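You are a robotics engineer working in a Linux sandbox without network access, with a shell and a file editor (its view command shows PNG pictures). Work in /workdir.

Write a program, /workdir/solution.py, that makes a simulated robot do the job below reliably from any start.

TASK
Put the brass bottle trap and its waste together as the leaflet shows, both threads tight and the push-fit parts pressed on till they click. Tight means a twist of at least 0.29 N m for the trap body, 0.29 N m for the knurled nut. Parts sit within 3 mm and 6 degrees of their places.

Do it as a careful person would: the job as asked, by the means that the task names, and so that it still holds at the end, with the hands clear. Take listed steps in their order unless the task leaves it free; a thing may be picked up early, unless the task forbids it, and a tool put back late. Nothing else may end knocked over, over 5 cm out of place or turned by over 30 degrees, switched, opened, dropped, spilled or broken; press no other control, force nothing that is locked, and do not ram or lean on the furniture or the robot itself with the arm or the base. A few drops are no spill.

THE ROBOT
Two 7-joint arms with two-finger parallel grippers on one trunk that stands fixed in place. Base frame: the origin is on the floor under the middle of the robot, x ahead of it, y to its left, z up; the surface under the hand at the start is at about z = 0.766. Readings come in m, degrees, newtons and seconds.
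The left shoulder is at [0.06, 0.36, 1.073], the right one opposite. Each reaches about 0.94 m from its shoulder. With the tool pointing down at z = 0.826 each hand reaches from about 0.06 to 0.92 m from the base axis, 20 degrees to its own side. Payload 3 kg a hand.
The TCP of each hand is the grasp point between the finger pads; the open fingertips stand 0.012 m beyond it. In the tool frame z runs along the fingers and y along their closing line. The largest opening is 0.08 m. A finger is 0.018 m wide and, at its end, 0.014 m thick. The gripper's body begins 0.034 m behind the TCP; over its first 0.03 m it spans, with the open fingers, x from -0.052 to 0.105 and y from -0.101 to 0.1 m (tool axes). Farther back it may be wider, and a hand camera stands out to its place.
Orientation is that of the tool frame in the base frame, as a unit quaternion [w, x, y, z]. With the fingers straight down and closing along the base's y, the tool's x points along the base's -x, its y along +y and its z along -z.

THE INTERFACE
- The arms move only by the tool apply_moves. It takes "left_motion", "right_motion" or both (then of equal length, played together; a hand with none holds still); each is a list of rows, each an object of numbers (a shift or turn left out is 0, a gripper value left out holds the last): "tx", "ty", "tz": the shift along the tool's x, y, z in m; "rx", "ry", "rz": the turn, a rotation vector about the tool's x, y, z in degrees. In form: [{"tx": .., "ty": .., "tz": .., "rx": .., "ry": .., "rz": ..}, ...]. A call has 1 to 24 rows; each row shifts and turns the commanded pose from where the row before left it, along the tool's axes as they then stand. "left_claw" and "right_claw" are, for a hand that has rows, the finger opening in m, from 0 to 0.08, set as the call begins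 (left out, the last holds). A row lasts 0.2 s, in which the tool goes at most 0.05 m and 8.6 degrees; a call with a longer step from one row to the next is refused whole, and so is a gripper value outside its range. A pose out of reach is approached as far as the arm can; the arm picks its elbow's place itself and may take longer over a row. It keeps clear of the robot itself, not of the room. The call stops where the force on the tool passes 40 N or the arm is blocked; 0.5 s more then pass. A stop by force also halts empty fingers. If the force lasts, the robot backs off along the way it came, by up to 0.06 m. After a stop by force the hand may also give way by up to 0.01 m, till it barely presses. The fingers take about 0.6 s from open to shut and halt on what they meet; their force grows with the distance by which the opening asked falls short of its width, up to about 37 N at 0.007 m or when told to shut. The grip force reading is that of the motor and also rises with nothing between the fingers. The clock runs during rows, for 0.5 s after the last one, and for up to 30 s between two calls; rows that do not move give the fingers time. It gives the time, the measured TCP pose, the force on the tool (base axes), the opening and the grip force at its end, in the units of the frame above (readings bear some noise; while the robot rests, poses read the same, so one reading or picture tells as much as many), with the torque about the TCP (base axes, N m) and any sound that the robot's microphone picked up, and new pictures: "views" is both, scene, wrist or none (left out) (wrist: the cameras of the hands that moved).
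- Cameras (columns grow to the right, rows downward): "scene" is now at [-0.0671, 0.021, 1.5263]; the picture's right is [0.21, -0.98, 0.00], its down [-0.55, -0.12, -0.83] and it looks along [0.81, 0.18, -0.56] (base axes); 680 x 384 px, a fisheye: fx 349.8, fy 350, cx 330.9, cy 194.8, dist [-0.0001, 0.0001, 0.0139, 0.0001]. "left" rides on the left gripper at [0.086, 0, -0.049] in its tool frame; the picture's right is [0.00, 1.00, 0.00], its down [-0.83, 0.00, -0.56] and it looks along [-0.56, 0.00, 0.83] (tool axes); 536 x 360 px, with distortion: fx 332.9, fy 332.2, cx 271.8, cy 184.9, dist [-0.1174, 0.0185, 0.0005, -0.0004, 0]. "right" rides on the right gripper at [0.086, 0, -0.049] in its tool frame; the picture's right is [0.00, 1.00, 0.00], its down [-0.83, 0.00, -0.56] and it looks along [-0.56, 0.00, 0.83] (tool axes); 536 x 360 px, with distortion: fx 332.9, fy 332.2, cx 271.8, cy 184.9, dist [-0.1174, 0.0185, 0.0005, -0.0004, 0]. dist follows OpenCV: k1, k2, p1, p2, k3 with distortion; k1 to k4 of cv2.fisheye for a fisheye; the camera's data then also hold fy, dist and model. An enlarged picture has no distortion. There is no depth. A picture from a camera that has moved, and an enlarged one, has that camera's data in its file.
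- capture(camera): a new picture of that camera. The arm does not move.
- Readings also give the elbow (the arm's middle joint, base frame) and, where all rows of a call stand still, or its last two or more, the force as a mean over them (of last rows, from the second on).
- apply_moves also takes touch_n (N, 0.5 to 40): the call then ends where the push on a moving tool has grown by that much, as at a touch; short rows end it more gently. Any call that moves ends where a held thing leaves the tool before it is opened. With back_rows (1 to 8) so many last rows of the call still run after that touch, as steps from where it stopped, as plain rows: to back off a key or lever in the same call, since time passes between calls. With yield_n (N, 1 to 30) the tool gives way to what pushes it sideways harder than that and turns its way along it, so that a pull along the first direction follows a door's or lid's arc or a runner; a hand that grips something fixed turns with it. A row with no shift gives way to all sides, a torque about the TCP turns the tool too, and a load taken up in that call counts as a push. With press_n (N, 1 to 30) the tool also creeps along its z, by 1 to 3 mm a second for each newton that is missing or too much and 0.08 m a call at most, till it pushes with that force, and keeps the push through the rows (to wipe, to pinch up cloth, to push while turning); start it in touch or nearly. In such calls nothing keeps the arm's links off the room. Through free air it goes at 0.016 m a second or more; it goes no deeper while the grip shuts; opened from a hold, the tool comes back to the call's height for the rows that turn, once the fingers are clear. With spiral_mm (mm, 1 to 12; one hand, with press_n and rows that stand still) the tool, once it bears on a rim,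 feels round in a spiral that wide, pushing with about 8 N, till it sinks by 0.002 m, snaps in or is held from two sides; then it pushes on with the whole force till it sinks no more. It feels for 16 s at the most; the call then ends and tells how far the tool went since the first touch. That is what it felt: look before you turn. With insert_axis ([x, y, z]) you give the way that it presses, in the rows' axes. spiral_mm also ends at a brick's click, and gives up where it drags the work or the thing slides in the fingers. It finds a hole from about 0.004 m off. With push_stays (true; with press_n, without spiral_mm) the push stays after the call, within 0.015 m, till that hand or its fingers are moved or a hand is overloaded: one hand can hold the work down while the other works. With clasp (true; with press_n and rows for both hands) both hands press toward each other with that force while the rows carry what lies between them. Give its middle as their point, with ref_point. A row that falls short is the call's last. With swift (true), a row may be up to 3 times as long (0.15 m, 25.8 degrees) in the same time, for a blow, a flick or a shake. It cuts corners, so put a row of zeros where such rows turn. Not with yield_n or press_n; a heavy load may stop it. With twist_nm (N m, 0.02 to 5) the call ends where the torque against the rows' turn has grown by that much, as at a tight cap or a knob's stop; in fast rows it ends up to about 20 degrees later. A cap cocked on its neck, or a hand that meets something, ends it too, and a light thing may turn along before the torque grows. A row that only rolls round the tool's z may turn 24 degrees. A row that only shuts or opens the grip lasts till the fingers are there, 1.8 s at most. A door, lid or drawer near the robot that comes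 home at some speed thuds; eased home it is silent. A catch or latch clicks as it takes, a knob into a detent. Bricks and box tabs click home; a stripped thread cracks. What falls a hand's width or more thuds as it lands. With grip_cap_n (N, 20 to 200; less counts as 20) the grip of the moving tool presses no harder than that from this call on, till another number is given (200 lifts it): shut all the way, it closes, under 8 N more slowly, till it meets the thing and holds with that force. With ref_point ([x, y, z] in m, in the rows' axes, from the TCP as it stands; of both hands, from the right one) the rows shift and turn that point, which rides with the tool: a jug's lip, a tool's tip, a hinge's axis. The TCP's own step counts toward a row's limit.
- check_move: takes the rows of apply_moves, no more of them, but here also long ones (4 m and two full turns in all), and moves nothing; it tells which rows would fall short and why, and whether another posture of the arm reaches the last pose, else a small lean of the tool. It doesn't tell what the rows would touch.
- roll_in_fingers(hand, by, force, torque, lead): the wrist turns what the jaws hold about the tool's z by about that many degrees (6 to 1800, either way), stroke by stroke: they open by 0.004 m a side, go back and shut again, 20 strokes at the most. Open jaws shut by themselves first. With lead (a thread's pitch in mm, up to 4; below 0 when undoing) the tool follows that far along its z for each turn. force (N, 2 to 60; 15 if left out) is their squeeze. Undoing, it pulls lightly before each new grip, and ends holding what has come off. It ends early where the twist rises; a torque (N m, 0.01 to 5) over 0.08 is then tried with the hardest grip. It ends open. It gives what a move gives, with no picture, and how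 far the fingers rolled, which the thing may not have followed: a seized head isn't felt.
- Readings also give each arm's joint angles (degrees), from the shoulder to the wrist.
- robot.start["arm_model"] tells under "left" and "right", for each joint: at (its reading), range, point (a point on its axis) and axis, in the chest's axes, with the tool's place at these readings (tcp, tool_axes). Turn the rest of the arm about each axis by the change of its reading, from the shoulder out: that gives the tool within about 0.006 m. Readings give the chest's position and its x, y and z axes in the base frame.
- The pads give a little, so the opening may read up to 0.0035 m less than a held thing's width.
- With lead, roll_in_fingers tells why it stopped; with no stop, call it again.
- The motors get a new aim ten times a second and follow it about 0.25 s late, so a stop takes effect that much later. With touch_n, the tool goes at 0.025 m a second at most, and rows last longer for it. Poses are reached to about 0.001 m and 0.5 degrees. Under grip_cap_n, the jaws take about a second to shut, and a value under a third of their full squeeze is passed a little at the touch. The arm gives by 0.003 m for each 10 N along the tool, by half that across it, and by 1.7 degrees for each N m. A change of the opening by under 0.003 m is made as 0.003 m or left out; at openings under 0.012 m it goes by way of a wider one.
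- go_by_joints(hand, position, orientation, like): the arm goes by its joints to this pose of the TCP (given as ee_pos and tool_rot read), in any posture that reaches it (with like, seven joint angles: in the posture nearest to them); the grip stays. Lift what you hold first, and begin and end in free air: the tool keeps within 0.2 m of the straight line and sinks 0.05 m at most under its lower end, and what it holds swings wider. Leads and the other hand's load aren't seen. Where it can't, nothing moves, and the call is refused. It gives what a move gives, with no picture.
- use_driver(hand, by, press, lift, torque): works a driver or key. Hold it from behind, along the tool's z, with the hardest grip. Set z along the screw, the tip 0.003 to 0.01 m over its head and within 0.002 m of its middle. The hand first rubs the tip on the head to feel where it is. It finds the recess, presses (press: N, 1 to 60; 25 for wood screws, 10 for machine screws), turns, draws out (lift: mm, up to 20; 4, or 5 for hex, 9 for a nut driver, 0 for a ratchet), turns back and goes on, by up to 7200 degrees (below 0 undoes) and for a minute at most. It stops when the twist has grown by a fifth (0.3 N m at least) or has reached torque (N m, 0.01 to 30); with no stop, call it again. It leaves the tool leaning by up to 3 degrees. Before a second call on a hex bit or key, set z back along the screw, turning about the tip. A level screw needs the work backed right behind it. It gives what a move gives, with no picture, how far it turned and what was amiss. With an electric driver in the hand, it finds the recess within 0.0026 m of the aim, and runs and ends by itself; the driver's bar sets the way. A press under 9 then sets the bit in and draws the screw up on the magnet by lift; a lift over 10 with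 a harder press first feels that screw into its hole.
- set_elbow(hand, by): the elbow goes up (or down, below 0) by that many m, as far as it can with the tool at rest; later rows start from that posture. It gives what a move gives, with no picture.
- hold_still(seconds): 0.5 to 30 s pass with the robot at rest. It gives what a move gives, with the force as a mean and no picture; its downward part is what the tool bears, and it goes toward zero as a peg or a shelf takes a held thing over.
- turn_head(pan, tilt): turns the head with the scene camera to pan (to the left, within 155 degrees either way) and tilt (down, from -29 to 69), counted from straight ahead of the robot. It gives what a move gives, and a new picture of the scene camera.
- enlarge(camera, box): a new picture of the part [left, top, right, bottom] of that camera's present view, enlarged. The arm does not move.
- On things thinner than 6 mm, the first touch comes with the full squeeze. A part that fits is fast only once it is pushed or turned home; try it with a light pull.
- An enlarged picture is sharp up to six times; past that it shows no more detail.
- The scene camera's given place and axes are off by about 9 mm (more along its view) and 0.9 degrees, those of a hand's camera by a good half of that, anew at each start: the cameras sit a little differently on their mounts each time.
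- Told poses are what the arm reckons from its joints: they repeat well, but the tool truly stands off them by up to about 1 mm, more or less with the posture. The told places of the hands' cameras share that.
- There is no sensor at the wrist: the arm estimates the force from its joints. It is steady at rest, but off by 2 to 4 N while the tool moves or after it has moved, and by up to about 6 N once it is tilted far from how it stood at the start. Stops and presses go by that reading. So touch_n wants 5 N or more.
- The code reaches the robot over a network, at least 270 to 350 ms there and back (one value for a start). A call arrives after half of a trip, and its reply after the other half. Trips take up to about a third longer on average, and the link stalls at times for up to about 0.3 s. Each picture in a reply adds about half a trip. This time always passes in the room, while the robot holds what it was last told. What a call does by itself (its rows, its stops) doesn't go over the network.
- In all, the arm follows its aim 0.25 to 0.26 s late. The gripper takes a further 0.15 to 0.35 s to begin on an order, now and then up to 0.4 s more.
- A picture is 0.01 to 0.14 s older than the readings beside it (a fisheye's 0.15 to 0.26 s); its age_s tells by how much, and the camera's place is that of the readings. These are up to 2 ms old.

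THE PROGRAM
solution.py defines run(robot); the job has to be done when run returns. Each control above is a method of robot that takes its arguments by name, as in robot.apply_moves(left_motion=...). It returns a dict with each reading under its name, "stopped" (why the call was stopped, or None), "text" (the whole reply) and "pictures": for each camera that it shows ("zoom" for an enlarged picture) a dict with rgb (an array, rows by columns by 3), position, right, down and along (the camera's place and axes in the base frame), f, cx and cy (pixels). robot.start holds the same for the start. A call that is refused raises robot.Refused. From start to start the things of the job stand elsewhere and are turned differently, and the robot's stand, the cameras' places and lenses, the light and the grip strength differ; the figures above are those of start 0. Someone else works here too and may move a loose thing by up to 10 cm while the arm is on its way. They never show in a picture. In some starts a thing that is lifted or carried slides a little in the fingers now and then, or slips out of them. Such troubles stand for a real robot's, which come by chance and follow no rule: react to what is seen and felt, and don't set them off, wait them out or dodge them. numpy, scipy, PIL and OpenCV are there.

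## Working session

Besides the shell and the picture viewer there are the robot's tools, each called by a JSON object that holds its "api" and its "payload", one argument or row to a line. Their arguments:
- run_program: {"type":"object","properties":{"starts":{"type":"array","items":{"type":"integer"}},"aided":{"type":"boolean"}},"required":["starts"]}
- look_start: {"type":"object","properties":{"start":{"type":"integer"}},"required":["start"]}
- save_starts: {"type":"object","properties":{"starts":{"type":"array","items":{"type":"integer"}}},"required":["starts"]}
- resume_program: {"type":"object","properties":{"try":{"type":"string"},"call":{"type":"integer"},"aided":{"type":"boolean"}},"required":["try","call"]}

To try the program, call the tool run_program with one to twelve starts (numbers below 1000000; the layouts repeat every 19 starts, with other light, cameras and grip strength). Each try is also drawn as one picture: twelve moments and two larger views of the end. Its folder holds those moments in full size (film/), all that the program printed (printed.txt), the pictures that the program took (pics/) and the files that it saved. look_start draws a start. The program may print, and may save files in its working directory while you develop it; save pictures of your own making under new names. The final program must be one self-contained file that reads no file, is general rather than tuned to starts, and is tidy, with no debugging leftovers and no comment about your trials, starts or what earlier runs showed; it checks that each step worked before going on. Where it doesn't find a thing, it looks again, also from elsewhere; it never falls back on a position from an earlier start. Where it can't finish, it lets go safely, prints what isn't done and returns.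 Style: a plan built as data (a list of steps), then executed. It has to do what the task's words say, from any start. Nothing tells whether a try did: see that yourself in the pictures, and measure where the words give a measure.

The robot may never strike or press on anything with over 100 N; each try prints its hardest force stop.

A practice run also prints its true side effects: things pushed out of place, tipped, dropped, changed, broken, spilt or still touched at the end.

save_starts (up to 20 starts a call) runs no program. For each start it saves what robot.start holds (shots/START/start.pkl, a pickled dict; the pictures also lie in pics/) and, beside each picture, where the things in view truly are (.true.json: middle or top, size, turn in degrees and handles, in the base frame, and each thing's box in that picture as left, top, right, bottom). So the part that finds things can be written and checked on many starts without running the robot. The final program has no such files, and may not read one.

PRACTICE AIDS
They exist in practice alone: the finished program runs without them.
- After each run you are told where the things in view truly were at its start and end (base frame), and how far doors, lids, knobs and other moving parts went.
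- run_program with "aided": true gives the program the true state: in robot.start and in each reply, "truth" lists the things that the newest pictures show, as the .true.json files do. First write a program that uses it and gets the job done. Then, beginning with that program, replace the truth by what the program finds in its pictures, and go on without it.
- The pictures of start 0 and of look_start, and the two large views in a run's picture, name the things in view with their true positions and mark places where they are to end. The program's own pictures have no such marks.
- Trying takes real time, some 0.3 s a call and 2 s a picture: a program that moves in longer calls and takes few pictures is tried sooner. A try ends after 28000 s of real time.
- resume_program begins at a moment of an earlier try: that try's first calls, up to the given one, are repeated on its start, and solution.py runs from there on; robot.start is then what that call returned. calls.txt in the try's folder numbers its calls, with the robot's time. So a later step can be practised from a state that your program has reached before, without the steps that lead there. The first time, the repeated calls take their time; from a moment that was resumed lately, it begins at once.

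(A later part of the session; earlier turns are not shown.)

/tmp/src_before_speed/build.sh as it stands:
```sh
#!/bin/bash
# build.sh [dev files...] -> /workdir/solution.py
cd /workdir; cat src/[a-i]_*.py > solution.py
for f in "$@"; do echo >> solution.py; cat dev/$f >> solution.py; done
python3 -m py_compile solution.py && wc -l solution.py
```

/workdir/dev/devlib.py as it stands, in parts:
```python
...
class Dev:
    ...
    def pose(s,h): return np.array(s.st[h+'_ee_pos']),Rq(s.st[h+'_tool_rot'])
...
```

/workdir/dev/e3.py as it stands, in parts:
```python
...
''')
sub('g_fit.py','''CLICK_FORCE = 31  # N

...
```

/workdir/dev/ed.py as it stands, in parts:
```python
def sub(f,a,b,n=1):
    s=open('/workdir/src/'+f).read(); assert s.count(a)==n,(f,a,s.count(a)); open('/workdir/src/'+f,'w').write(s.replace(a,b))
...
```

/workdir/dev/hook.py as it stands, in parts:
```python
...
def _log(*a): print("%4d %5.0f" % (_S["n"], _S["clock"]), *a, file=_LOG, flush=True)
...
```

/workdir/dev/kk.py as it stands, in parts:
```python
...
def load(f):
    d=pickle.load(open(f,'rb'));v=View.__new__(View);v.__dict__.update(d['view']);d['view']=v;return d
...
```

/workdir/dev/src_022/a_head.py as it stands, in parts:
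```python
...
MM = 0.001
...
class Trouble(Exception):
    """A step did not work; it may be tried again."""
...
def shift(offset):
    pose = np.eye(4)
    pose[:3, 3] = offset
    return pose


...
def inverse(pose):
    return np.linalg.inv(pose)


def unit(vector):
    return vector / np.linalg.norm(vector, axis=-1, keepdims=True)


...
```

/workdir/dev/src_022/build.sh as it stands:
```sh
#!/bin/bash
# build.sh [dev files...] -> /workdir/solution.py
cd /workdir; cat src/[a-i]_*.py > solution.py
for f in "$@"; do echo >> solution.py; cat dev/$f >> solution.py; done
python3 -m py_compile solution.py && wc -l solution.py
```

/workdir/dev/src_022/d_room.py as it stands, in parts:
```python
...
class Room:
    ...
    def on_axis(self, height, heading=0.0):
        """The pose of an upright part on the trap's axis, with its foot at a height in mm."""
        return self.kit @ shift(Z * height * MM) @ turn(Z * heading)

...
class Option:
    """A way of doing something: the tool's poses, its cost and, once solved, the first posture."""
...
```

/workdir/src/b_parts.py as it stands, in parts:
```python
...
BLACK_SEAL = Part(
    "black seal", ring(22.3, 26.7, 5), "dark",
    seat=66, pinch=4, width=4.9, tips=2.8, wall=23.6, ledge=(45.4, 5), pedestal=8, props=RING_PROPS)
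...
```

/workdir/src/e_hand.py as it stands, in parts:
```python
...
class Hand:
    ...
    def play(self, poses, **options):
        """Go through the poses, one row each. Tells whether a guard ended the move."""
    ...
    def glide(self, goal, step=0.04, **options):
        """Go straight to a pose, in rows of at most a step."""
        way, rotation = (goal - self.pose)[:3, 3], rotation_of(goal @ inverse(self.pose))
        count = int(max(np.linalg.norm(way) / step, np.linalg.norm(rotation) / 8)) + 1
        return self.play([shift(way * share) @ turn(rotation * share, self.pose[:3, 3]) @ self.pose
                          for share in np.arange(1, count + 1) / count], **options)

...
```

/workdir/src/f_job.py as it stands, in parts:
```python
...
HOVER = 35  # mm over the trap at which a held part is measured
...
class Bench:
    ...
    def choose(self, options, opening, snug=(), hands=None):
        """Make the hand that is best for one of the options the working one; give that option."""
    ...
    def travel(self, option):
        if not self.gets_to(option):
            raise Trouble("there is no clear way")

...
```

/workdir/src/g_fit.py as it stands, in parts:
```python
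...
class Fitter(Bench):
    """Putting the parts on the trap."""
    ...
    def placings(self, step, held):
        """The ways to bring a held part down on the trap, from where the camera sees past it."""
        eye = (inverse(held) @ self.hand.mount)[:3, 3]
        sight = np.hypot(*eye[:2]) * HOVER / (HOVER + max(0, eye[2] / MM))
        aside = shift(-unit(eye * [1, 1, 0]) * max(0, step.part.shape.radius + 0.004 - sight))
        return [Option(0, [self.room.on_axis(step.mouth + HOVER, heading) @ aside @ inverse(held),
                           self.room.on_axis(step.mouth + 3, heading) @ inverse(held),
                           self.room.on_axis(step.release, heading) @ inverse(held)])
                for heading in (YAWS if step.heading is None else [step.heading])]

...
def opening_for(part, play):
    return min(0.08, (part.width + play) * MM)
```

```bash
cd /workdir/dev; mkdir -p /tmp/m1; (cd /tmp/m1; timeout 900 python3 /workdir/dev/mock.py 1 slip=black_seal > m1.txt 2>&1 &) ; timeout 560 python3 t_insp.py '02[12]*' body,tube,nut,flange,catcher,dome,white 2>&1 | cut -c1-190
```

```text
021_start12/k0086 trap b 1.6s seat 0.63 0.63 -> [686.18 123.86 883.67] lean 0 h -1.3 TRUE ([0.685, 0.109, 0.885], 0)
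021_start12/k0128 trap b 1.4s seat 0.58 0.58 -> [687.73 126.37 874.89] lean 0 h -4.1 TRUE ([0.684, 0.109, 0.879], 0)
021_start12/k0148 inlet  1.4s seat 0.76 0.38 -> [689.88 121.03 919.08] lean 0 h -3.9 TRUE ([0.684, 0.125, 0.923], 0)
021_start12/k0186 knurle 6.1s seat 0.67 0.68 -> [683.69 125.28 919.  ] lean 0 h 0.5 TRUE ([0.684, 0.125, 0.918], 0)
021_start12/k0260 knurle 3.1s seat 0.68 0.68 -> [686.89 123.49 911.7 ] lean 0 h -0.8 TRUE ([0.685, 0.124, 0.912], 0)
021_start12/k0281 waste  2.1s seat 0.55 0.56 -> [686.86 126.18 986.78] lean 0 h -0.2 TRUE ([0.686, 0.124, 0.988], 0)
021_start12/k0290 waste  2.4s seat 0.59 0.43 -> [689.33 122.03 982.99] lean 0 h -4.0 TRUE ([0.685, 0.124, 0.987], 0)
021_start12/k0308 white  5.3s seat 0.71 0.70 -> [ 686.94  124.64 1009.9 ] lean 0 h 0.9 TRUE ([0.686, 0.124, 1.009], 0)
021_start12/k0321 flange 3.5s seat 0.45 0.41 -> [ 686.83  123.49 1005.8 ] lean 0 h -3.2 TRUE ([0.633, -0.181, 0.784], 0)
021_start12/k0323 flange 3.9s seat 0.39 0.39 -> None TRUE ([0.633, -0.181, 0.784], 0)
021_start12/k0348 flange 3.5s seat 0.62 0.65 -> [ 690.19  123.2  1008.44] lean 0 h -0.6 TRUE ([0.686, 0.124, 1.01], 1)
021_start12/k0356 flange 3.2s seat 0.69 0.73 -> [ 689.31  122.76 1007.44] lean 0 h -1.6 TRUE ([0.686, 0.124, 1.009], 0)
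021_start12/k0374 hair c 2.0s seat 0.74 0.75 -> [ 687.54  123.91 1016.39] lean 0 h -1.6 TRUE ([0.686, 0.124, 1.018], 0)
021_start12/k0396 dome 2.0s seat 0.68 0.68 -> [ 686.67  127.1  1033.28] lean 0 h -1.2 TRUE ([0.685, 0.124, 1.035], 0)
021_start2/k0070 trap b 1.4s seat 0.64 0.64 -> [585.35 124.88 881.86] lean 0 h -2.1 TRUE ([0.585, 0.109, 0.885], 0)
021_start2/k0116 trap b 1.5s seat 0.60 0.60 -> [586.93 125.76 874.29] lean 0 h -3.7 TRUE ([0.584, 0.109, 0.879], 0)
021_start2/k0138 inlet  1.6s seat 0.74 0.52 -> [586.84 121.49 915.  ] lean 0 h -7.0 TRUE ([0.584, 0.125, 0.923], 0)
021_start2/k0190 knurle 5.5s seat 0.66 0.66 -> [584.17 125.   917.  ] lean 0 h -0.5 TRUE ([0.583, 0.125, 0.918], 0)
021_start2/k0269 knurle 3.6s seat 0.69 0.72 -> [584.61 125.38 911.21] lean 0 h -0.3 TRUE ([0.584, 0.125, 0.912], 0)
021_start2/k0285 waste  2.1s seat 0.10 0.10 -> None TRUE ([0.535, -0.001, 0.8], 0)
021_start2/k0287 waste  1.8s seat 0.13 0.18 -> None TRUE ([0.535, -0.001, 0.8], 0)
021_start2/k0312 waste  1.9s seat 0.56 0.56 -> [584.71 126.96 984.37] lean 0 h -1.6 TRUE ([0.584, 0.126, 0.987], 0)
021_start2/k0328 white  4.4s seat 0.07 0.27 -> None TRUE ([0.549, -0.094, 0.786], 16)
021_start2/k0330 white  4.0s seat 0.00 0.18 -> None TRUE ([0.549, -0.094, 0.786], 16)
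021_start2/k0354 white  4.3s seat 0.00 0.19 -> None TRUE ([0.543, -0.091, 0.787], 9)
021_start2/k0356 white  4.4s seat 0.33 0.17 -> None TRUE ([0.543, -0.091, 0.787], 9)
021_start2/k0381 white  5.3s seat 0.73 0.74 -> [ 583.09  125.86 1008.19] lean 0 h 0.2 TRUE ([0.583, 0.126, 1.009], 0)
021_start2/k0401 flange 3.1s seat 0.68 0.70 -> [ 583.74  125.8  1008.78] lean 0 h 0.8 TRUE ([0.584, 0.126, 1.01], 0)
021_start2/k0409 flange 3.5s seat 0.67 0.69 -> [ 583.71  125.55 1008.39] lean 0 h 0.4 TRUE ([0.584, 0.126, 1.009], 0)
021_start2/k0428 hair c 1.9s seat 0.63 0.62 -> [ 583.78  126.03 1015.99] lean 0 h -1.0 TRUE ([0.583, 0.126, 1.018], 0)
021_start2/k0447 dome 2.0s seat 0.71 0.72 -> [ 584.81  127.42 1032.02] lean 0 h -1.5 TRUE ([0.583, 0.125, 1.035], 0)
021_start3/k0074 trap b 1.7s seat 0.62 0.63 -> [584.48 -24.52 885.  ] lean 0 h -0.3 TRUE ([0.585, -0.04, 0.885], 0)
021_start3/k0117 trap b 1.5s seat 0.64 0.64 -> [584.67 -23.62 879.17] lean 0 h -0.1 TRUE ([0.583, -0.04, 0.879], 0)
021_start3/k0137 inlet  1.2s seat 0.68 0.41 -> [587.3  -29.01 919.74] lean 0 h -3.6 TRUE ([0.583, -0.025, 0.923], 0)
021_start3/k0175 knurle 5.6s seat 0.64 0.65 -> [583.16 -23.48 918.22] lean 0 h -0.6 TRUE ([0.583, -0.024, 0.918], 0)
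021_start3/k0239 knurle 3.2s seat 0.74 0.74 -> [580.42 -25.35 911.03] lean 0 h -1.8 TRUE ([0.582, -0.025, 0.912], 0)
021_start3/k0260 waste  1.8s seat 0.58 0.59 -> [583.32 -23.62 986.5 ] lean 0 h -0.8 TRUE ([0.583, -0.025, 0.987], 0)
021_start3/k0279 white  3.8s seat 0.65 0.65 -> [ 582.28  -24.71 1009.63] lean 0 h 0.3 TRUE ([0.583, -0.025, 1.009], 0)
021_start3/k0299 flange 2.9s seat 0.72 0.72 -> [ 582.33  -25.46 1011.97] lean 0 h 2.7 TRUE ([0.583, -0.025, 1.01], 0)
021_start3/k0307 flange 4.2s seat 0.70 0.73 -> [ 582.39  -25.07 1010.35] lean 0 h 1.1 TRUE ([0.583, -0.025, 1.009], 0)
021_start3/k0325 hair c 1.6s seat 0.59 0.59 -> [ 582.01  -23.94 1018.13] lean 0 h -0.2 TRUE ([0.582, -0.025, 1.018], 0)
021_start3/k0345 dome 2.0s seat 0.68 0.68 -> [ 583.33  -23.82 1034.15] lean 0 h -0.7 TRUE ([0.582, -0.025, 1.035], 0)
021_start9/k0067 trap b 1.6s seat 0.57 0.61 -> [687.76  72.94 882.06] lean 0 h -2.9 TRUE ([0.685, 0.059, 0.885], 0)
021_start9/k0105 trap b 1.8s seat 0.57 0.65 -> [685.48  75.   878.65] lean 1 h -0.3 TRUE ([0.684, 0.059, 0.879], 0)
021_start9/k0127 inlet  1.4s seat 0.77 0.38 -> [688.89  70.54 919.65] lean 0 h -3.3 TRUE ([0.684, 0.075, 0.923], 0)
021_start9/k0165 knurle 6.7s seat 0.64 0.64 -> [682.49  76.   918.99] lean 0 h 0.5 TRUE ([0.684, 0.075, 0.918], 0)
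021_start9/k0250 knurle 3.1s seat 0.64 0.64 -> [682.39  75.31 910.72] lean 0 h -1.8 TRUE ([0.683, 0.075, 0.912], 0)
021_start9/k0271 waste  1.8s seat 0.55 0.57 -> [682.96  76.34 987.1 ] lean 0 h 0.1 TRUE ([0.683, 0.075, 0.988], 0)
021_start9/k0279 waste  2.1s seat 0.59 0.63 -> [682.15  75.42 987.79] lean 0 h 0.8 TRUE ([0.683, 0.075, 0.987], 0)
021_start9/k0298 white  4.6s seat 0.72 0.73 -> [ 681.49   76.18 1009.45] lean 0 h 0.5 TRUE ([0.683, 0.075, 1.009], 0)
021_start9/k0317 flange 3.4s seat 0.67 0.69 -> [ 682.54   75.37 1010.82] lean 0 h 1.8 TRUE ([0.684, 0.075, 1.01], 0)
021_start9/k0325 flange 3.6s seat 0.66 0.66 -> [ 682.19   75.63 1009.93] lean 0 h 0.9 TRUE ([0.683, 0.075, 1.009], 0)
021_start9/k0343 hair c 1.6s seat 0.64 0.65 -> [ 682.66   75.69 1017.65] lean 0 h -0.3 TRUE ([0.683, 0.075, 1.018], 0)
021_start9/k0363 dome 1.9s seat 0.72 0.73 -> [ 683.58   76.76 1033.55] lean 0 h -1.0 TRUE ([0.683, 0.075, 1.035], 0)
022_start116/k0210 trap b 1.2s seat 0.55 0.55 -> [588.15 125.78 886.46] lean 0 h 1.5 TRUE ([0.589, 0.111, 0.888], 3)
022_start116/k0320 trap b 1.3s seat 0.50 0.50 -> [585.79 124.18 874.47] lean 0 h -4.5 TRUE ([0.578, 0.139, 0.879], 0)
022_start116/k0337 trap b 1.3s seat 0.52 0.52 -> [585.11 124.11 875.18] lean 0 h -3.8 TRUE ([0.578, 0.139, 0.879], 0)
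022_start116/k0354 trap b 1.3s seat 0.51 0.51 -> [585.42 124.39 874.26] lean 0 h -4.7 TRUE ([0.579, 0.139, 0.879], 0)
022_start116/k0371 trap b 1.3s seat 0.51 0.51 -> [585.65 124.38 874.72] lean 0 h -4.3 TRUE ([0.579, 0.14, 0.879], 0)
022_start120/k0068 trap b 1.2s seat 0.62 0.63 -> [685.73 122.62 884.01] lean 0 h -0.8 TRUE ([0.685, 0.109, 0.885], 0)
022_start120/k0110 trap b 1.1s seat 0.60 0.66 -> [687.05 123.84 877.43] lean 0 h -1.4 TRUE ([0.684, 0.109, 0.879], 0)
022_start120/k0130 inlet  1.2s seat 0.75 0.50 -> [688.99 120.03 920.67] lean 0 h -2.1 TRUE ([0.684, 0.124, 0.923], 0)
022_start120/k0168 knurle 5.1s seat 0.67 0.68 -> [683.73 124.5  917.57] lean 0 h -0.7 TRUE ([0.684, 0.124, 0.918], 0)
022_start120/k0242 knurle 3.2s seat 0.73 0.75 -> [687.06 122.18 911.7 ] lean 0 h -0.6 TRUE ([0.685, 0.124, 0.912], 0)
022_start120/k0262 waste  1.4s seat 0.56 0.57 -> [687.07 125.71 986.43] lean 0 h -0.4 TRUE ([0.686, 0.124, 0.988], 0)
022_start120/k0271 waste  1.7s seat 0.60 0.61 -> [688.73 121.52 984.78] lean 0 h -2.0 TRUE ([0.686, 0.124, 0.987], 0)
022_start120/k0289 white  4.7s seat 0.65 0.65 -> [ 687.68  123.08 1009.59] lean 0 h 0.8 TRUE ([0.686, 0.124, 1.009], 0)
022_start120/k0308 flange 3.5s seat 0.66 0.67 -> [ 687.53  122.71 1010.36] lean 0 h 1.6 TRUE ([0.686, 0.124, 1.01], 0)
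022_start120/k0316 flange 3.4s seat 0.71 0.72 -> [ 687.22  122.45 1009.06] lean 0 h 0.3 TRUE ([0.686, 0.124, 1.009], 0)
022_start120/k0334 hair c 2.2s seat 0.73 0.72 -> [ 686.6   123.08 1015.93] lean 0 h -1.9 TRUE ([0.686, 0.124, 1.018], 0)
022_start120/k0354 dome 1.9s seat 0.72 0.73 -> [ 686.98  125.03 1033.26] lean 0 h -1.0 TRUE ([0.686, 0.123, 1.035], 0)
022_start121/k0070 trap b 1.1s seat 0.63 0.63 -> [585.03  22.96 882.89] lean 0 h -2.1 TRUE ([0.586, 0.009, 0.885], 0)
022_start121/k0108 trap b 1.2s seat 0.60 0.60 -> [584.38  23.86 876.46] lean 0 h -2.5 TRUE ([0.584, 0.009, 0.879], 0)
022_start121/k0141 trap b 1.2s seat 0.61 0.61 -> [584.18  22.08 876.37] lean 0 h -2.6 TRUE ([0.583, 0.009, 0.879], 0)
022_start121/k0172 inlet  1.3s seat 0.74 0.38 -> [585.9   18.18 918.5 ] lean 0 h -4.5 TRUE ([0.583, 0.024, 0.923], 0)
022_start121/k0210 knurle 5.5s seat 0.62 0.64 -> [582.79  25.87 918.11] lean 0 h -0.4 TRUE ([0.583, 0.025, 0.918], 0)
022_start121/k0281 knurle 3.3s seat 0.65 0.68 -> [580.75  25.09 912.18] lean 0 h -0.3 TRUE ([0.582, 0.024, 0.912], 0)
022_start121/k0302 waste  1.4s seat 0.53 0.26 -> [583.01  26.52 985.85] lean 0 h -1.2 TRUE ([0.582, 0.025, 0.987], 0)
022_start121/k0321 white  4.3s seat 0.73 0.73 -> [ 581.17   25.08 1010.31] lean 0 h 1.3 TRUE ([0.582, 0.025, 1.009], 0)
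022_start121/k0341 flange 3.3s seat 0.68 0.68 -> [ 582.08   24.58 1009.75] lean 0 h 0.8 TRUE ([0.583, 0.024, 1.009], 0)
022_start121/k0361 hair c 1.4s seat 0.61 0.63 -> [ 582.68   26.1  1017.92] lean 0 h -0.1 TRUE ([0.583, 0.025, 1.018], 0)
022_start121/k0381 dome 2.0s seat 0.73 0.73 -> [ 583.55   26.84 1033.98] lean 0 h -0.5 TRUE ([0.583, 0.025, 1.035], 0)
022_start122/k0077 trap b 1.4s seat 0.64 0.64 -> [635.99  74.14 884.26] lean 0 h -0.7 TRUE ([0.636, 0.06, 0.885], 0)
022_start122/k0124 trap b 1.4s seat 0.64 0.66 -> [636.88  74.49 877.89] lean 0 h -1.1 TRUE ([0.634, 0.059, 0.879], 0)
022_start122/k0147 inlet  1.6s seat 0.73 0.36 -> [637.6   71.2  917.36] lean 0 h -5.6 TRUE ([0.634, 0.075, 0.923], 0)
022_start122/k0185 knurle 6.1s seat 0.62 0.63 -> [633.47  75.15 918.35] lean 0 h -0.2 TRUE ([0.634, 0.075, 0.918], 0)
022_start122/k0269 knurle 3.2s seat 0.65 0.65 -> [632.55  73.9  911.9 ] lean 0 h -0.6 TRUE ([0.633, 0.074, 0.912], 0)
022_start122/k0290 waste  1.4s seat 0.51 0.53 -> [634.84  77.71 985.78] lean 0 h -1.2 TRUE ([0.633, 0.075, 0.988], 0)
022_start122/k0298 waste  1.8s seat 0.59 0.49 -> [633.25  75.15 986.26] lean 0 h -0.7 TRUE ([0.633, 0.075, 0.987], 0)
022_start122/k0317 white  4.4s seat 0.66 0.76 -> [ 634.1    76.22 1010.3 ] lean 4 h 1.3 TRUE ([0.634, 0.075, 1.012], 6)
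022_start122/k0338 flange 3.1s seat 0.65 0.69 -> [ 633.4    74.54 1009.09] lean 0 h 0.1 TRUE ([0.634, 0.074, 1.009], 0)
022_start122/k0358 hair c 1.5s seat 0.60 0.64 -> [ 633.75   75.1  1016.97] lean 0 h -1.0 TRUE ([0.634, 0.074, 1.018], 0)
022_start122/k0377 dome 2.0s seat 0.65 0.45 -> [ 635.07   76.66 1032.84] lean 0 h -1.7 TRUE ([0.634, 0.074, 1.035], 0)
022_start127/k0161 trap b 1.0s seat 0.54 0.65 -> [582.12  28.4  885.2 ] lean 3 h 0.5 TRUE ([0.584, 0.011, 0.888], 4)
022_start127/k0382 trap b 1.1s seat 0.54 0.54 -> [580.39  28.07 874.57] lean 0 h -4.1 TRUE ([0.591, 0.015, 0.879], 0)
022_start127/k0395 trap b 1.1s seat 0.54 0.54 -> [584.92  30.86 873.94] lean 0 h -4.8 TRUE ([0.59, 0.015, 0.879], 0)
022_start129/k0069 trap b 1.3s seat 0.63 0.64 -> [683.5   74.85 883.77] lean 0 h -1.2 TRUE ([0.685, 0.059, 0.885], 0)
022_start129/k0111 trap b 1.3s seat 0.59 0.64 -> [685.07  77.43 875.15] lean 0 h -3.8 TRUE ([0.683, 0.06, 0.879], 0)
022_start129/k0124 trap b 1.4s seat 0.58 0.58 -> [685.23  77.75 874.63] lean 0 h -4.4 TRUE ([0.682, 0.06, 0.879], 0)
022_start129/k0137 trap b 1.3s seat 0.59 0.59 -> [685.09  77.91 874.86] lean 0 h -4.1 TRUE ([0.682, 0.06, 0.879], 0)
022_start129/k0150 trap b 1.1s seat 0.61 0.61 -> [684.69  77.76 875.37] lean 0 h -3.6 TRUE ([0.682, 0.06, 0.879], 0)
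022_start129/k0163 trap b 1.2s seat 0.61 0.61 -> [684.73  77.66 875.18] lean 0 h -3.8 TRUE ([0.682, 0.06, 0.879], 0)
```

```bash
sleep 100; cat /tmp/m1/m1.txt | cut -c1-200; cat /workdir/dev/ed.py
```

```text
find the bottle                                    True sim 8 calls 4 cpu 9 kit [ 4.56  -1.499 -9.8  ]
measure the bottle's place                         True sim 50 calls 26 cpu 34 kit [-0.053  0.08  -0.4  ]
find the parts                                     True sim 57 calls 32 cpu 77 kit [-0.053  0.08  -0.4  ]
  mock: gripped black seal left dy -0.03 tool lean 0 q [ 18.  21.   2. 139.  -2.  20. -13.]
Trying to put the black seal on the bottle: it slipped out of the fingers
  mock: gripped black seal left dy 0.02 tool lean 0 q [ 15.  30.  27. 133. -34.  24. -80.]
Trying to put the black seal on the bottle: neither hand can get there
  mock: gripped black seal left dy 0.29 tool lean 0 q [ 16.  33.  29. 128. -36.  27.  24.]
Trying to put the black seal on the bottle: it had to be laid down flat first
  mock: gripped black seal left dy -0.50 tool lean 0 q [ 20.  35.  31. 126. -38.  29. -18.]
Trying to put the black seal on the bottle: neither hand can get there
  mock: gripped black seal left dy 0.70 tool lean 0 q [ 19.  35.  33. 126. -39.  29.  -8.]
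Trying to put the black seal on the bottle: it had to be laid down flat first
  mock: gripped black seal left dy -0.18 tool lean 0 q [ 19.  34.  31. 127. -39.  28. -54.]
Trying to put the black seal on the bottle: neither hand can get there
  mock: gripped black seal left dy 0.82 tool lean 0 q [ 22.  38.  31. 119. -37.  32.  70.]
Trying to put the black seal on the bottle: it had to be laid down flat first
put the black seal on the bottle                   False sim 257 calls 140 cpu 154 kit [ 0.002  0.102 -0.4  ]
take the hands clear                               True sim 260 calls 141 cpu 155 kit [ 0.002  0.102 -0.4  ]
Not done: put the black seal on the bottle; put the trap body on the bottle; screw the trap body tight; put the inlet tube on the trap body; put the blue washer on the inlet tube; put the knurled nut 
turned [0, 0] body heading -89.99999999999999
def sub(f,a,b,n=1):
    s=open('/workdir/src/'+f).read(); assert s.count(a)==n,(f,a,s.count(a)); open('/workdir/src/'+f,'w').write(s.replace(a,b))
def between(f,a,b,new):
    s=open('/workdir/src/'+f).read(); assert s.count(a)==1,(f,a,s.count(a)); i=s.index(a); j=s.index(b,i+len(a)) if b else len(s)
    open('/workdir/src/'+f,'w').write(s[:i]+new+s[j:])
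```

```bash
cd /workdir/dev; python3 - <<'E'
from ed import *
sub('g_fit.py','''        return [Option(0, [self.room.on_axis(step.mouth + HOVER, heading) @ aside @ inverse(held),
                           self.room.on_axis(step.mouth + 3, heading) @ inverse(held),
                           self.room.on_axis(step.release, heading) @ inverse(held)])''','''        lowest = step.mouth + 2 if step.part.wall else step.release  # a finger inside a ring stops on the rim
        return [Option(0, [self.room.on_axis(step.mouth + HOVER, heading) @ aside @ inverse(held),
                           self.room.on_axis(step.mouth + 3, heading) @ inverse(held),
                           self.room.on_axis(lowest, heading) @ inverse(held)])''')
E
cat > drop.py <<'E'
# ================================================================ development: injected drops
import os as _os
_seed = int(abs(hash(_os.getcwd()))) % 2**31
try: _seed = int(_os.getcwd().split("start")[-1])
except Exception: pass
_rng = np.random.default_rng(_seed)
TRIES = 16
_DROPS = {BLACK_SEAL: 4}
_MODES = ["carry", "carry", "carry", "hover", "off"]
_UNTIL = 4
_LIMIT = 1100
_line0 = Fitter.line_up
def _line(s, step):
    part, hand, room = step.part, s.hand, s.room
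    if _DROPS.get(part, 0) <= 0: return _line0(s, step)
    _DROPS[part] -= 1; mode = _rng.choice(_MODES)
    if mode == "off":
        heading = _line0(s, step); a = _rng.uniform(0, 6.28); off = _rng.uniform(1.5, 3.5) * MM * np.array([np.cos(a), np.sin(a), 0])
        hand.load = part, inverse(hand.pose) @ shift(off) @ hand.pose @ hand.load[1]; _log("PRINT DEV off-centre", off * 1e3); return heading
    o = s.choose(s.placings(step, hand.load[1]), opening_for(part, 10), room.fitted, [hand]); start = hand.pose[:3, 3].copy()
    share = 0 if mode == "hover" else _rng.uniform(0.05, 0.8)
    way = (start - o.path[0][:3, 3]) * [1, 1, 0]
    s.travel(o)
    if share: hand.glide(shift(way * share) @ hand.pose)
    v = -unit(way) * _rng.uniform(0, 0.012) * (share > .2)
    _log("PRINT DEV drop", mode, "%.2f" % share, "at", (hand.pose @ hand.load[1])[:3, 3] - room.kit[:3, 3])
    hand.load = None
    hand.play([shift(v * i) @ hand.pose for i in (1, 2, 3)], **{hand.side + "_claw": float(hand.grasped + 0.012)})
    hand.play([hand.pose] * 2)
    hand.play([hand.pose], **{hand.side + "_claw": 0.0})
    raise Trouble("it slipped out of the fingers")
Fitter.line_up = _line
E
cd ..; src/build.sh hook.py drop.py
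```

```text
1962 solution.py
```

{"api": "run_program", "payload": {
  "starts": [3,5,6,7,8,9],
  "aided": true
}}

```text
start 3: the program ran to its end; ended at 185 s after 70 calls; force stops 0; side effects: none; picture: runs/023_start3/film.png
truly, at the start (base frame, m): black seal middle [0.528, 0.11, 0.785], turned -90.0 degrees; inlet tube middle [0.758, 0.085, 0.83], turned -90.0 degrees; blue washer middle [0.605, 0.12, 0.786], turned -90.0 degrees; white seal middle [0.533, -0.24, 0.786], turned -90.0 degrees; hair catcher middle [0.618, -0.14, 0.793], turned -90.0 degrees; trap body middle [0.683, 0.124, 0.808], turned -90.0 degrees; knurled nut middle [0.62, -0.215, 0.784], turned -90.0 degrees; waste body middle [0.533, -0.15, 0.8], turned -90.0 degrees; waste flange middle [0.533, -0.33, 0.784], turned -90.0 degrees; waste dome middle [0.62, -0.305, 0.783], turned -90.0 degrees; wad of toilet paper middle [0.624, 0.228, 0.785], turned 121.0 degrees; lid middle [0.6, 0.31, 0.814], turned -90.0 degrees; wad of toilet paper middle [0.53, 0.238, 0.783], turned 8.0 degrees; face cream jar middle [0.6, 0.31, 0.791], turned -90.0 degrees; bottle trap leaflet middle [0.735, -0.185, 0.923], turned -90.0 degrees; measuring jug middle [0.855, 0.195, 0.838], turned -94.0 degrees
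truly, at the end (base frame, m): black seal middle [0.582, -0.025, 0.843], turned -112.0 degrees; inlet tube middle [0.758, 0.085, 0.83], turned -90.0 degrees; blue washer middle [0.605, 0.12, 0.786], turned -90.0 degrees; white seal middle [0.533, -0.24, 0.786], turned -90.0 degrees; hair catcher middle [0.618, -0.14, 0.793], turned -90.0 degrees; trap body middle [0.683, 0.124, 0.808], turned -90.0 degrees; knurled nut middle [0.62, -0.215, 0.784], turned -90.0 degrees; waste body middle [0.533, -0.15, 0.8], turned -90.0 degrees; waste flange middle [0.533, -0.33, 0.784], turned -90.0 degrees; waste dome middle [0.62, -0.305, 0.783], turned -90.0 degrees; toothbrush middle [0.52, 0.38, 0.774], turned 92.0 degrees; lid middle [0.6, 0.31, 0.814], turned -90.0 degrees; wad of toilet paper middle [0.53, 0.238, 0.783], turned 8.0 degrees; sponge middle [0.54, 0.58, 0.782]; face cream jar middle [0.6, 0.31, 0.791], turned -90.0 degrees; nail brush middle [0.62, 0.46, 0.783], turned -100.0 degrees
Not done: put the trap body on the bottle; screw the trap body tight; put the inlet tube on the trap body; put the blue washer on the inlet tube; put the knurled nut on the inlet tube; screw the knurled nut tight; put the waste body on the inlet tube till it clicks; put the white seal on the waste body; put the flange on the waste body till it clicks; put the hair catcher on the flange; put the dome on the hair catcher till it clicks

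start 5: the program ran to its end; ended at 148 s after 53 calls; force stops 0; side effects: none; picture: runs/023_start5/film.png
truly, at the start (base frame, m): black seal middle [0.628, 0.16, 0.785], turned -90.0 degrees; inlet tube middle [0.858, 0.135, 0.83], turned -90.0 degrees; blue washer middle [0.705, 0.17, 0.786], turned -90.0 degrees; white seal middle [0.633, -0.19, 0.786], turned -90.0 degrees; hair catcher middle [0.718, -0.09, 0.793], turned -90.0 degrees; trap body middle [0.783, 0.174, 0.808], turned -90.0 degrees; knurled nut middle [0.72, -0.165, 0.784], turned -90.0 degrees; waste body middle [0.633, -0.1, 0.8], turned -90.0 degrees; waste flange middle [0.633, -0.28, 0.784], turned -90.0 degrees; waste dome middle [0.72, -0.255, 0.783], turned -90.0 degrees; wad of toilet paper middle [0.63, 0.288, 0.783], turned 8.0 degrees; lid middle [0.7, 0.36, 0.814], turned -90.0 degrees; wad of toilet paper middle [0.724, 0.278, 0.785], turned 121.0 degrees; face cream jar middle [0.7, 0.36, 0.791], turned -90.0 degrees; toothbrush middle [0.62, 0.43, 0.774], turned 92.0 degrees; trap bottle middle [0.683, 0.025, 0.816], turned -90.0 degrees
truly, at the end (base frame, m): black seal middle [0.682, 0.025, 0.843], turned -110.0 degrees; inlet tube middle [0.858, 0.135, 0.83], turned -90.0 degrees; blue washer middle [0.705, 0.17, 0.786], turned -90.0 degrees; white seal middle [0.633, -0.19, 0.786], turned -90.0 degrees; hair catcher middle [0.718, -0.09, 0.793], turned -90.0 degrees; trap body middle [0.783, 0.174, 0.808], turned -90.0 degrees; knurled nut middle [0.72, -0.165, 0.784], turned -90.0 degrees; waste body middle [0.633, -0.1, 0.8], turned -90.0 degrees; waste flange middle [0.633, -0.28, 0.784], turned -90.0 degrees; waste dome middle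 [0.72, -0.255, 0.783], turned -90.0 degrees; toothbrush middle [0.62, 0.43, 0.774], turned 92.0 degrees; wad of toilet paper middle [0.63, 0.288, 0.783], turned 8.0 degrees
Trying to put the black seal on the bottle: it slipped out of the fingers
Not done: put the trap body on the bottle; screw the trap body tight; put the inlet tube on the trap body; put the blue washer on the inlet tube; put the knurled nut on the inlet tube; screw the knurled nut tight; put the waste body on the inlet tube till it clicks; put the white seal on the waste body; put the flange on the waste body till it clicks; put the hair catcher on the flange; put the dome on the hair catcher till it clicks

start 6: the program ran to its end; ended at 736 s after 261 calls; force stops 1, the hardest at 40 N; side effects: none; picture: runs/023_start6/film.png
truly, at the start (base frame, m): black seal middle [0.628, 0.26, 0.785], turned -90.0 degrees; inlet tube middle [0.858, 0.235, 0.83], turned -90.0 degrees; blue washer middle [0.705, 0.27, 0.786], turned -90.0 degrees; white seal middle [0.633, -0.09, 0.786], turned -90.0 degrees; hair catcher middle [0.718, 0.01, 0.793], turned -90.0 degrees; trap body middle [0.783, 0.274, 0.808], turned -90.0 degrees; knurled nut middle [0.72, -0.065, 0.784], turned -90.0 degrees; waste body middle [0.633, 0.0, 0.8], turned -90.0 degrees; waste flange middle [0.633, -0.18, 0.784], turned -90.0 degrees; waste dome middle [0.72, -0.155, 0.783], turned -90.0 degrees; lid middle [0.7, 0.46, 0.814], turned -90.0 degrees; wad of toilet paper middle [0.63, 0.388, 0.783], turned 8.0 degrees; wad of toilet paper middle [0.724, 0.378, 0.785], turned 121.0 degrees; face cream jar middle [0.7, 0.46, 0.791], turned -90.0 degrees; bottle trap leaflet middle [0.835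, -0.035, 0.923], turned -90.0 degrees; toothbrush middle [0.62, 0.53, 0.774], turned 92.0 degrees
truly, at the end (base frame, m): black seal middle [0.683, 0.125, 0.843], turned 37.0 degrees; inlet tube middle [0.858, 0.235, 0.83], turned -90.0 degrees; blue washer middle [0.705, 0.27, 0.786], turned -90.0 degrees; white seal middle [0.633, -0.09, 0.786], turned -90.0 degrees; hair catcher middle [0.718, 0.01, 0.793], turned -90.0 degrees; trap body middle [0.783, 0.274, 0.808], turned -90.0 degrees; knurled nut middle [0.72, -0.065, 0.784], turned -90.0 degrees; waste body middle [0.633, 0.0, 0.8], turned -90.0 degrees; waste flange middle [0.633, -0.18, 0.784], turned -90.0 degrees; waste dome middle [0.72, -0.155, 0.783], turned -90.0 degrees; wad of toilet paper middle [0.63, 0.388, 0.783], turned 8.0 degrees; toothbrush middle [0.62, 0.53, 0.774], turned 92.0 degrees
truly, parts that move: top centre drawer slides from 0 (shut) to 420 (open) mm: 0 at the start, 0 to 0 on the way, 0 at the end
Trying to put the black seal on the bottle: it slipped out of the fingers
Trying to put the black seal on the bottle: the fingers met something on their way down
Trying to put the black seal on the bottle: the fingers met something on their way down
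Trying to put the black seal on the bottle: the fingers met something on their way down
Trying to put the black seal on the bottle: the fingers met something on their way down
Trying to put the black seal on the bottle: it slipped out of the fingers
Trying to put the black seal on the bottle: it does not go down to its seat
Trying to put the black seal on the bottle: no hand gets at it
Trying to put the black seal on the bottle: it does not go down to its seat
Trying to put the black seal on the bottle: it slipped out of the fingers
Trying to put the black seal on the bottle: it slipped out of the fingers
Trying to put the black seal on the bottle: the left hand was stopped: stopped in row 1 (left hand): the force on the tool passed its limit at 40 N (the readings are from after the stop); the commanded pose is now the measured one
Trying to put the black seal on the bottle: it slipped out of the fingers
Not done: put the trap body on the bottle; screw the trap body tight; put the inlet tube on the trap body; put the blue washer on the inlet tube; put the knurled nut on the inlet tube; screw the knurled nut tight; put the waste body on the inlet tube till it clicks; put the white seal on the waste body; put the flange on the waste body till it clicks; put the hair catcher on the flange; put the dome on the hair catcher till it clicks

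start 7: the program ran to its end; ended at 167 s after 64 calls; force stops 0; side effects: none; picture: runs/023_start7/film.png
truly, at the start (base frame, m): black seal middle [0.528, 0.16, 0.785], turned -90.0 degrees; inlet tube middle [0.758, 0.135, 0.83], turned -90.0 degrees; blue washer middle [0.605, 0.17, 0.786], turned -90.0 degrees; white seal middle [0.533, -0.19, 0.786], turned -90.0 degrees; hair catcher middle [0.618, -0.09, 0.793], turned -90.0 degrees; trap body middle [0.683, 0.174, 0.808], turned -90.0 degrees; knurled nut middle [0.62, -0.165, 0.784], turned -90.0 degrees; waste body middle [0.533, -0.1, 0.8], turned -90.0 degrees; waste flange middle [0.533, -0.28, 0.784], turned -90.0 degrees; waste dome middle [0.62, -0.255, 0.783], turned -90.0 degrees; wad of toilet paper middle [0.624, 0.278, 0.785], turned 121.0 degrees; lid middle [0.6, 0.36, 0.814], turned -90.0 degrees; bottle trap leaflet middle [0.735, -0.135, 0.923], turned -90.0 degrees; wad of toilet paper middle [0.53, 0.288, 0.783], turned 8.0 degrees; face cream jar middle [0.6, 0.36, 0.791], turned -90.0 degrees; measuring jug middle [0.855, 0.245, 0.838], turned -94.0 degrees
truly, at the end (base frame, m): black seal middle [0.583, 0.025, 0.843], turned -107.0 degrees; inlet tube middle [0.758, 0.135, 0.83], turned -90.0 degrees; blue washer middle [0.605, 0.17, 0.786], turned -90.0 degrees; white seal middle [0.533, -0.19, 0.786], turned -90.0 degrees; hair catcher middle [0.618, -0.09, 0.793], turned -90.0 degrees; trap body middle [0.683, 0.174, 0.808], turned -90.0 degrees; knurled nut middle [0.62, -0.165, 0.784], turned -90.0 degrees; waste body middle [0.533, -0.1, 0.8], turned -90.0 degrees; waste flange middle [0.533, -0.28, 0.784], turned -90.0 degrees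; waste dome middle [0.62, -0.255, 0.783], turned -90.0 degrees; toothbrush middle [0.52, 0.43, 0.774], turned 92.0 degrees; wad of toilet paper middle [0.53, 0.288, 0.783], turned 8.0 degrees; lid middle [0.6, 0.36, 0.814], turned -90.0 degrees; face cream jar middle [0.6, 0.36, 0.791], turned -90.0 degrees; nail brush middle [0.62, 0.51, 0.783], turned -100.0 degrees; sponge middle [0.54, 0.63, 0.782]
Not done: put the trap body on the bottle; screw the trap body tight; put the inlet tube on the trap body; put the blue washer on the inlet tube; put the knurled nut on the inlet tube; screw the knurled nut tight; put the waste body on the inlet tube till it clicks; put the white seal on the waste body; put the flange on the waste body till it clicks; put the hair catcher on the flange; put the dome on the hair catcher till it clicks

start 8: the program ran to its end; ended at 167 s after 63 calls; force stops 0; side effects: none; picture: runs/023_start8/film.png
truly, at the start (base frame, m): black seal middle [0.578, 0.21, 0.785], turned -90.0 degrees; inlet tube middle [0.808, 0.185, 0.83], turned -90.0 degrees; blue washer middle [0.655, 0.22, 0.786], turned -90.0 degrees; white seal middle [0.583, -0.14, 0.786], turned -90.0 degrees; hair catcher middle [0.668, -0.04, 0.793], turned -90.0 degrees; trap body middle [0.733, 0.224, 0.808], turned -90.0 degrees; knurled nut middle [0.67, -0.115, 0.784], turned -90.0 degrees; waste body middle [0.583, -0.05, 0.8], turned -90.0 degrees; waste flange middle [0.583, -0.23, 0.784], turned -90.0 degrees; waste dome middle [0.67, -0.205, 0.783], turned -90.0 degrees; trap bottle middle [0.633, 0.075, 0.816], turned -90.0 degrees; wad of toilet paper middle [0.58, 0.338, 0.783], turned 8.0 degrees; wad of toilet paper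 middle [0.674, 0.328, 0.785], turned 121.0 degrees; lid middle [0.65, 0.41, 0.814], turned -90.0 degrees; face cream jar middle [0.65, 0.41, 0.791], turned -90.0 degrees; bottle trap board middle [0.688, -0.005, 0.779], turned -90.0 degrees
truly, at the end (base frame, m): black seal middle [0.633, 0.075, 0.843], turned -112.0 degrees; inlet tube middle [0.808, 0.185, 0.83], turned -90.0 degrees; blue washer middle [0.655, 0.22, 0.786], turned -90.0 degrees; white seal middle [0.583, -0.14, 0.786], turned -90.0 degrees; hair catcher middle [0.668, -0.04, 0.793], turned -90.0 degrees; trap body middle [0.733, 0.224, 0.808], turned -90.0 degrees; knurled nut middle [0.67, -0.115, 0.784], turned -90.0 degrees; waste body middle [0.583, -0.05, 0.8], turned -90.0 degrees; waste flange middle [0.583, -0.23, 0.784], turned -90.0 degrees; waste dome middle [0.67, -0.205, 0.783], turned -90.0 degrees; toothbrush middle [0.57, 0.48, 0.774], turned 92.0 degrees; wad of toilet paper middle [0.58, 0.338, 0.783], turned 8.0 degrees; lid middle [0.65, 0.41, 0.814], turned -90.0 degrees; face cream jar middle [0.65, 0.41, 0.791], turned -90.0 degrees
Trying to put the black seal on the bottle: it slipped out of the fingers
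Not done: put the trap body on the bottle; screw the trap body tight; put the inlet tube on the trap body; put the blue washer on the inlet tube; put the knurled nut on the inlet tube; screw the knurled nut tight; put the waste body on the inlet tube till it clicks; put the white seal on the waste body; put the flange on the waste body till it clicks; put the hair catcher on the flange; put the dome on the hair catcher till it clicks

start 9: the program ran to its end; ended at 280 s after 116 calls; force stops 0; side effects: none; picture: runs/023_start9/film.png
truly, at the start (base frame, m): black seal middle [0.628, 0.21, 0.785], turned -90.0 degrees; inlet tube middle [0.858, 0.185, 0.83], turned -90.0 degrees; blue washer middle [0.705, 0.22, 0.786], turned -90.0 degrees; white seal middle [0.633, -0.14, 0.786], turned -90.0 degrees; hair catcher middle [0.718, -0.04, 0.793], turned -90.0 degrees; trap body middle [0.783, 0.224, 0.808], turned -90.0 degrees; knurled nut middle [0.72, -0.115, 0.784], turned -90.0 degrees; waste body middle [0.633, -0.05, 0.8], turned -90.0 degrees; waste flange middle [0.633, -0.23, 0.784], turned -90.0 degrees; waste dome middle [0.72, -0.205, 0.783], turned -90.0 degrees; wad of toilet paper middle [0.63, 0.338, 0.783], turned 8.0 degrees; lid middle [0.7, 0.41, 0.814], turned -90.0 degrees; wad of toilet paper middle [0.724, 0.328, 0.785], turned 121.0 degrees; face cream jar middle [0.7, 0.41, 0.791], turned -90.0 degrees; toothbrush middle [0.62, 0.48, 0.774], turned 92.0 degrees; bottle trap leaflet middle [0.835, -0.085, 0.923], turned -90.0 degrees
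truly, at the end (base frame, m): black seal middle [0.683, 0.074, 0.843], turned -177.0 degrees; inlet tube middle [0.858, 0.185, 0.83], turned -90.0 degrees; blue washer middle [0.705, 0.22, 0.786], turned -90.0 degrees; white seal middle [0.633, -0.14, 0.786], turned -90.0 degrees; hair catcher middle [0.718, -0.04, 0.793], turned -90.0 degrees; trap body middle [0.783, 0.224, 0.808], turned -90.0 degrees; knurled nut middle [0.72, -0.115, 0.784], turned -90.0 degrees; waste body middle [0.633, -0.05, 0.8], turned -90.0 degrees; waste flange middle [0.633, -0.23, 0.784], turned -90.0 degrees; waste dome middle [0.72, -0.205, 0.783], turned -90.0 degrees; toothbrush middle [0.62, 0.48, 0.774], turned 92.0 degrees; wad of toilet paper middle [0.63, 0.338, 0.783], turned 8.0 degrees
truly, parts that move: top centre drawer slides from 0 (shut) to 420 (open) mm: 0 at the start, 0 to 0 on the way, 0 at the end
Trying to put the black seal on the bottle: it slipped out of the fingers
Trying to put the black seal on the bottle: it does not go down to its seat
Trying to put the black seal on the bottle: it had to be laid down flat first
Not done: put the trap body on the bottle; screw the trap body tight; put the inlet tube on the trap body; put the blue washer on the inlet tube; put the knurled nut on the inlet tube; screw the knurled nut tight; put the waste body on the inlet tube till it clicks; put the white seal on the waste body; put the flange on the waste body till it clicks; put the hair catcher on the flange; put the dome on the hair catcher till it clicks
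```

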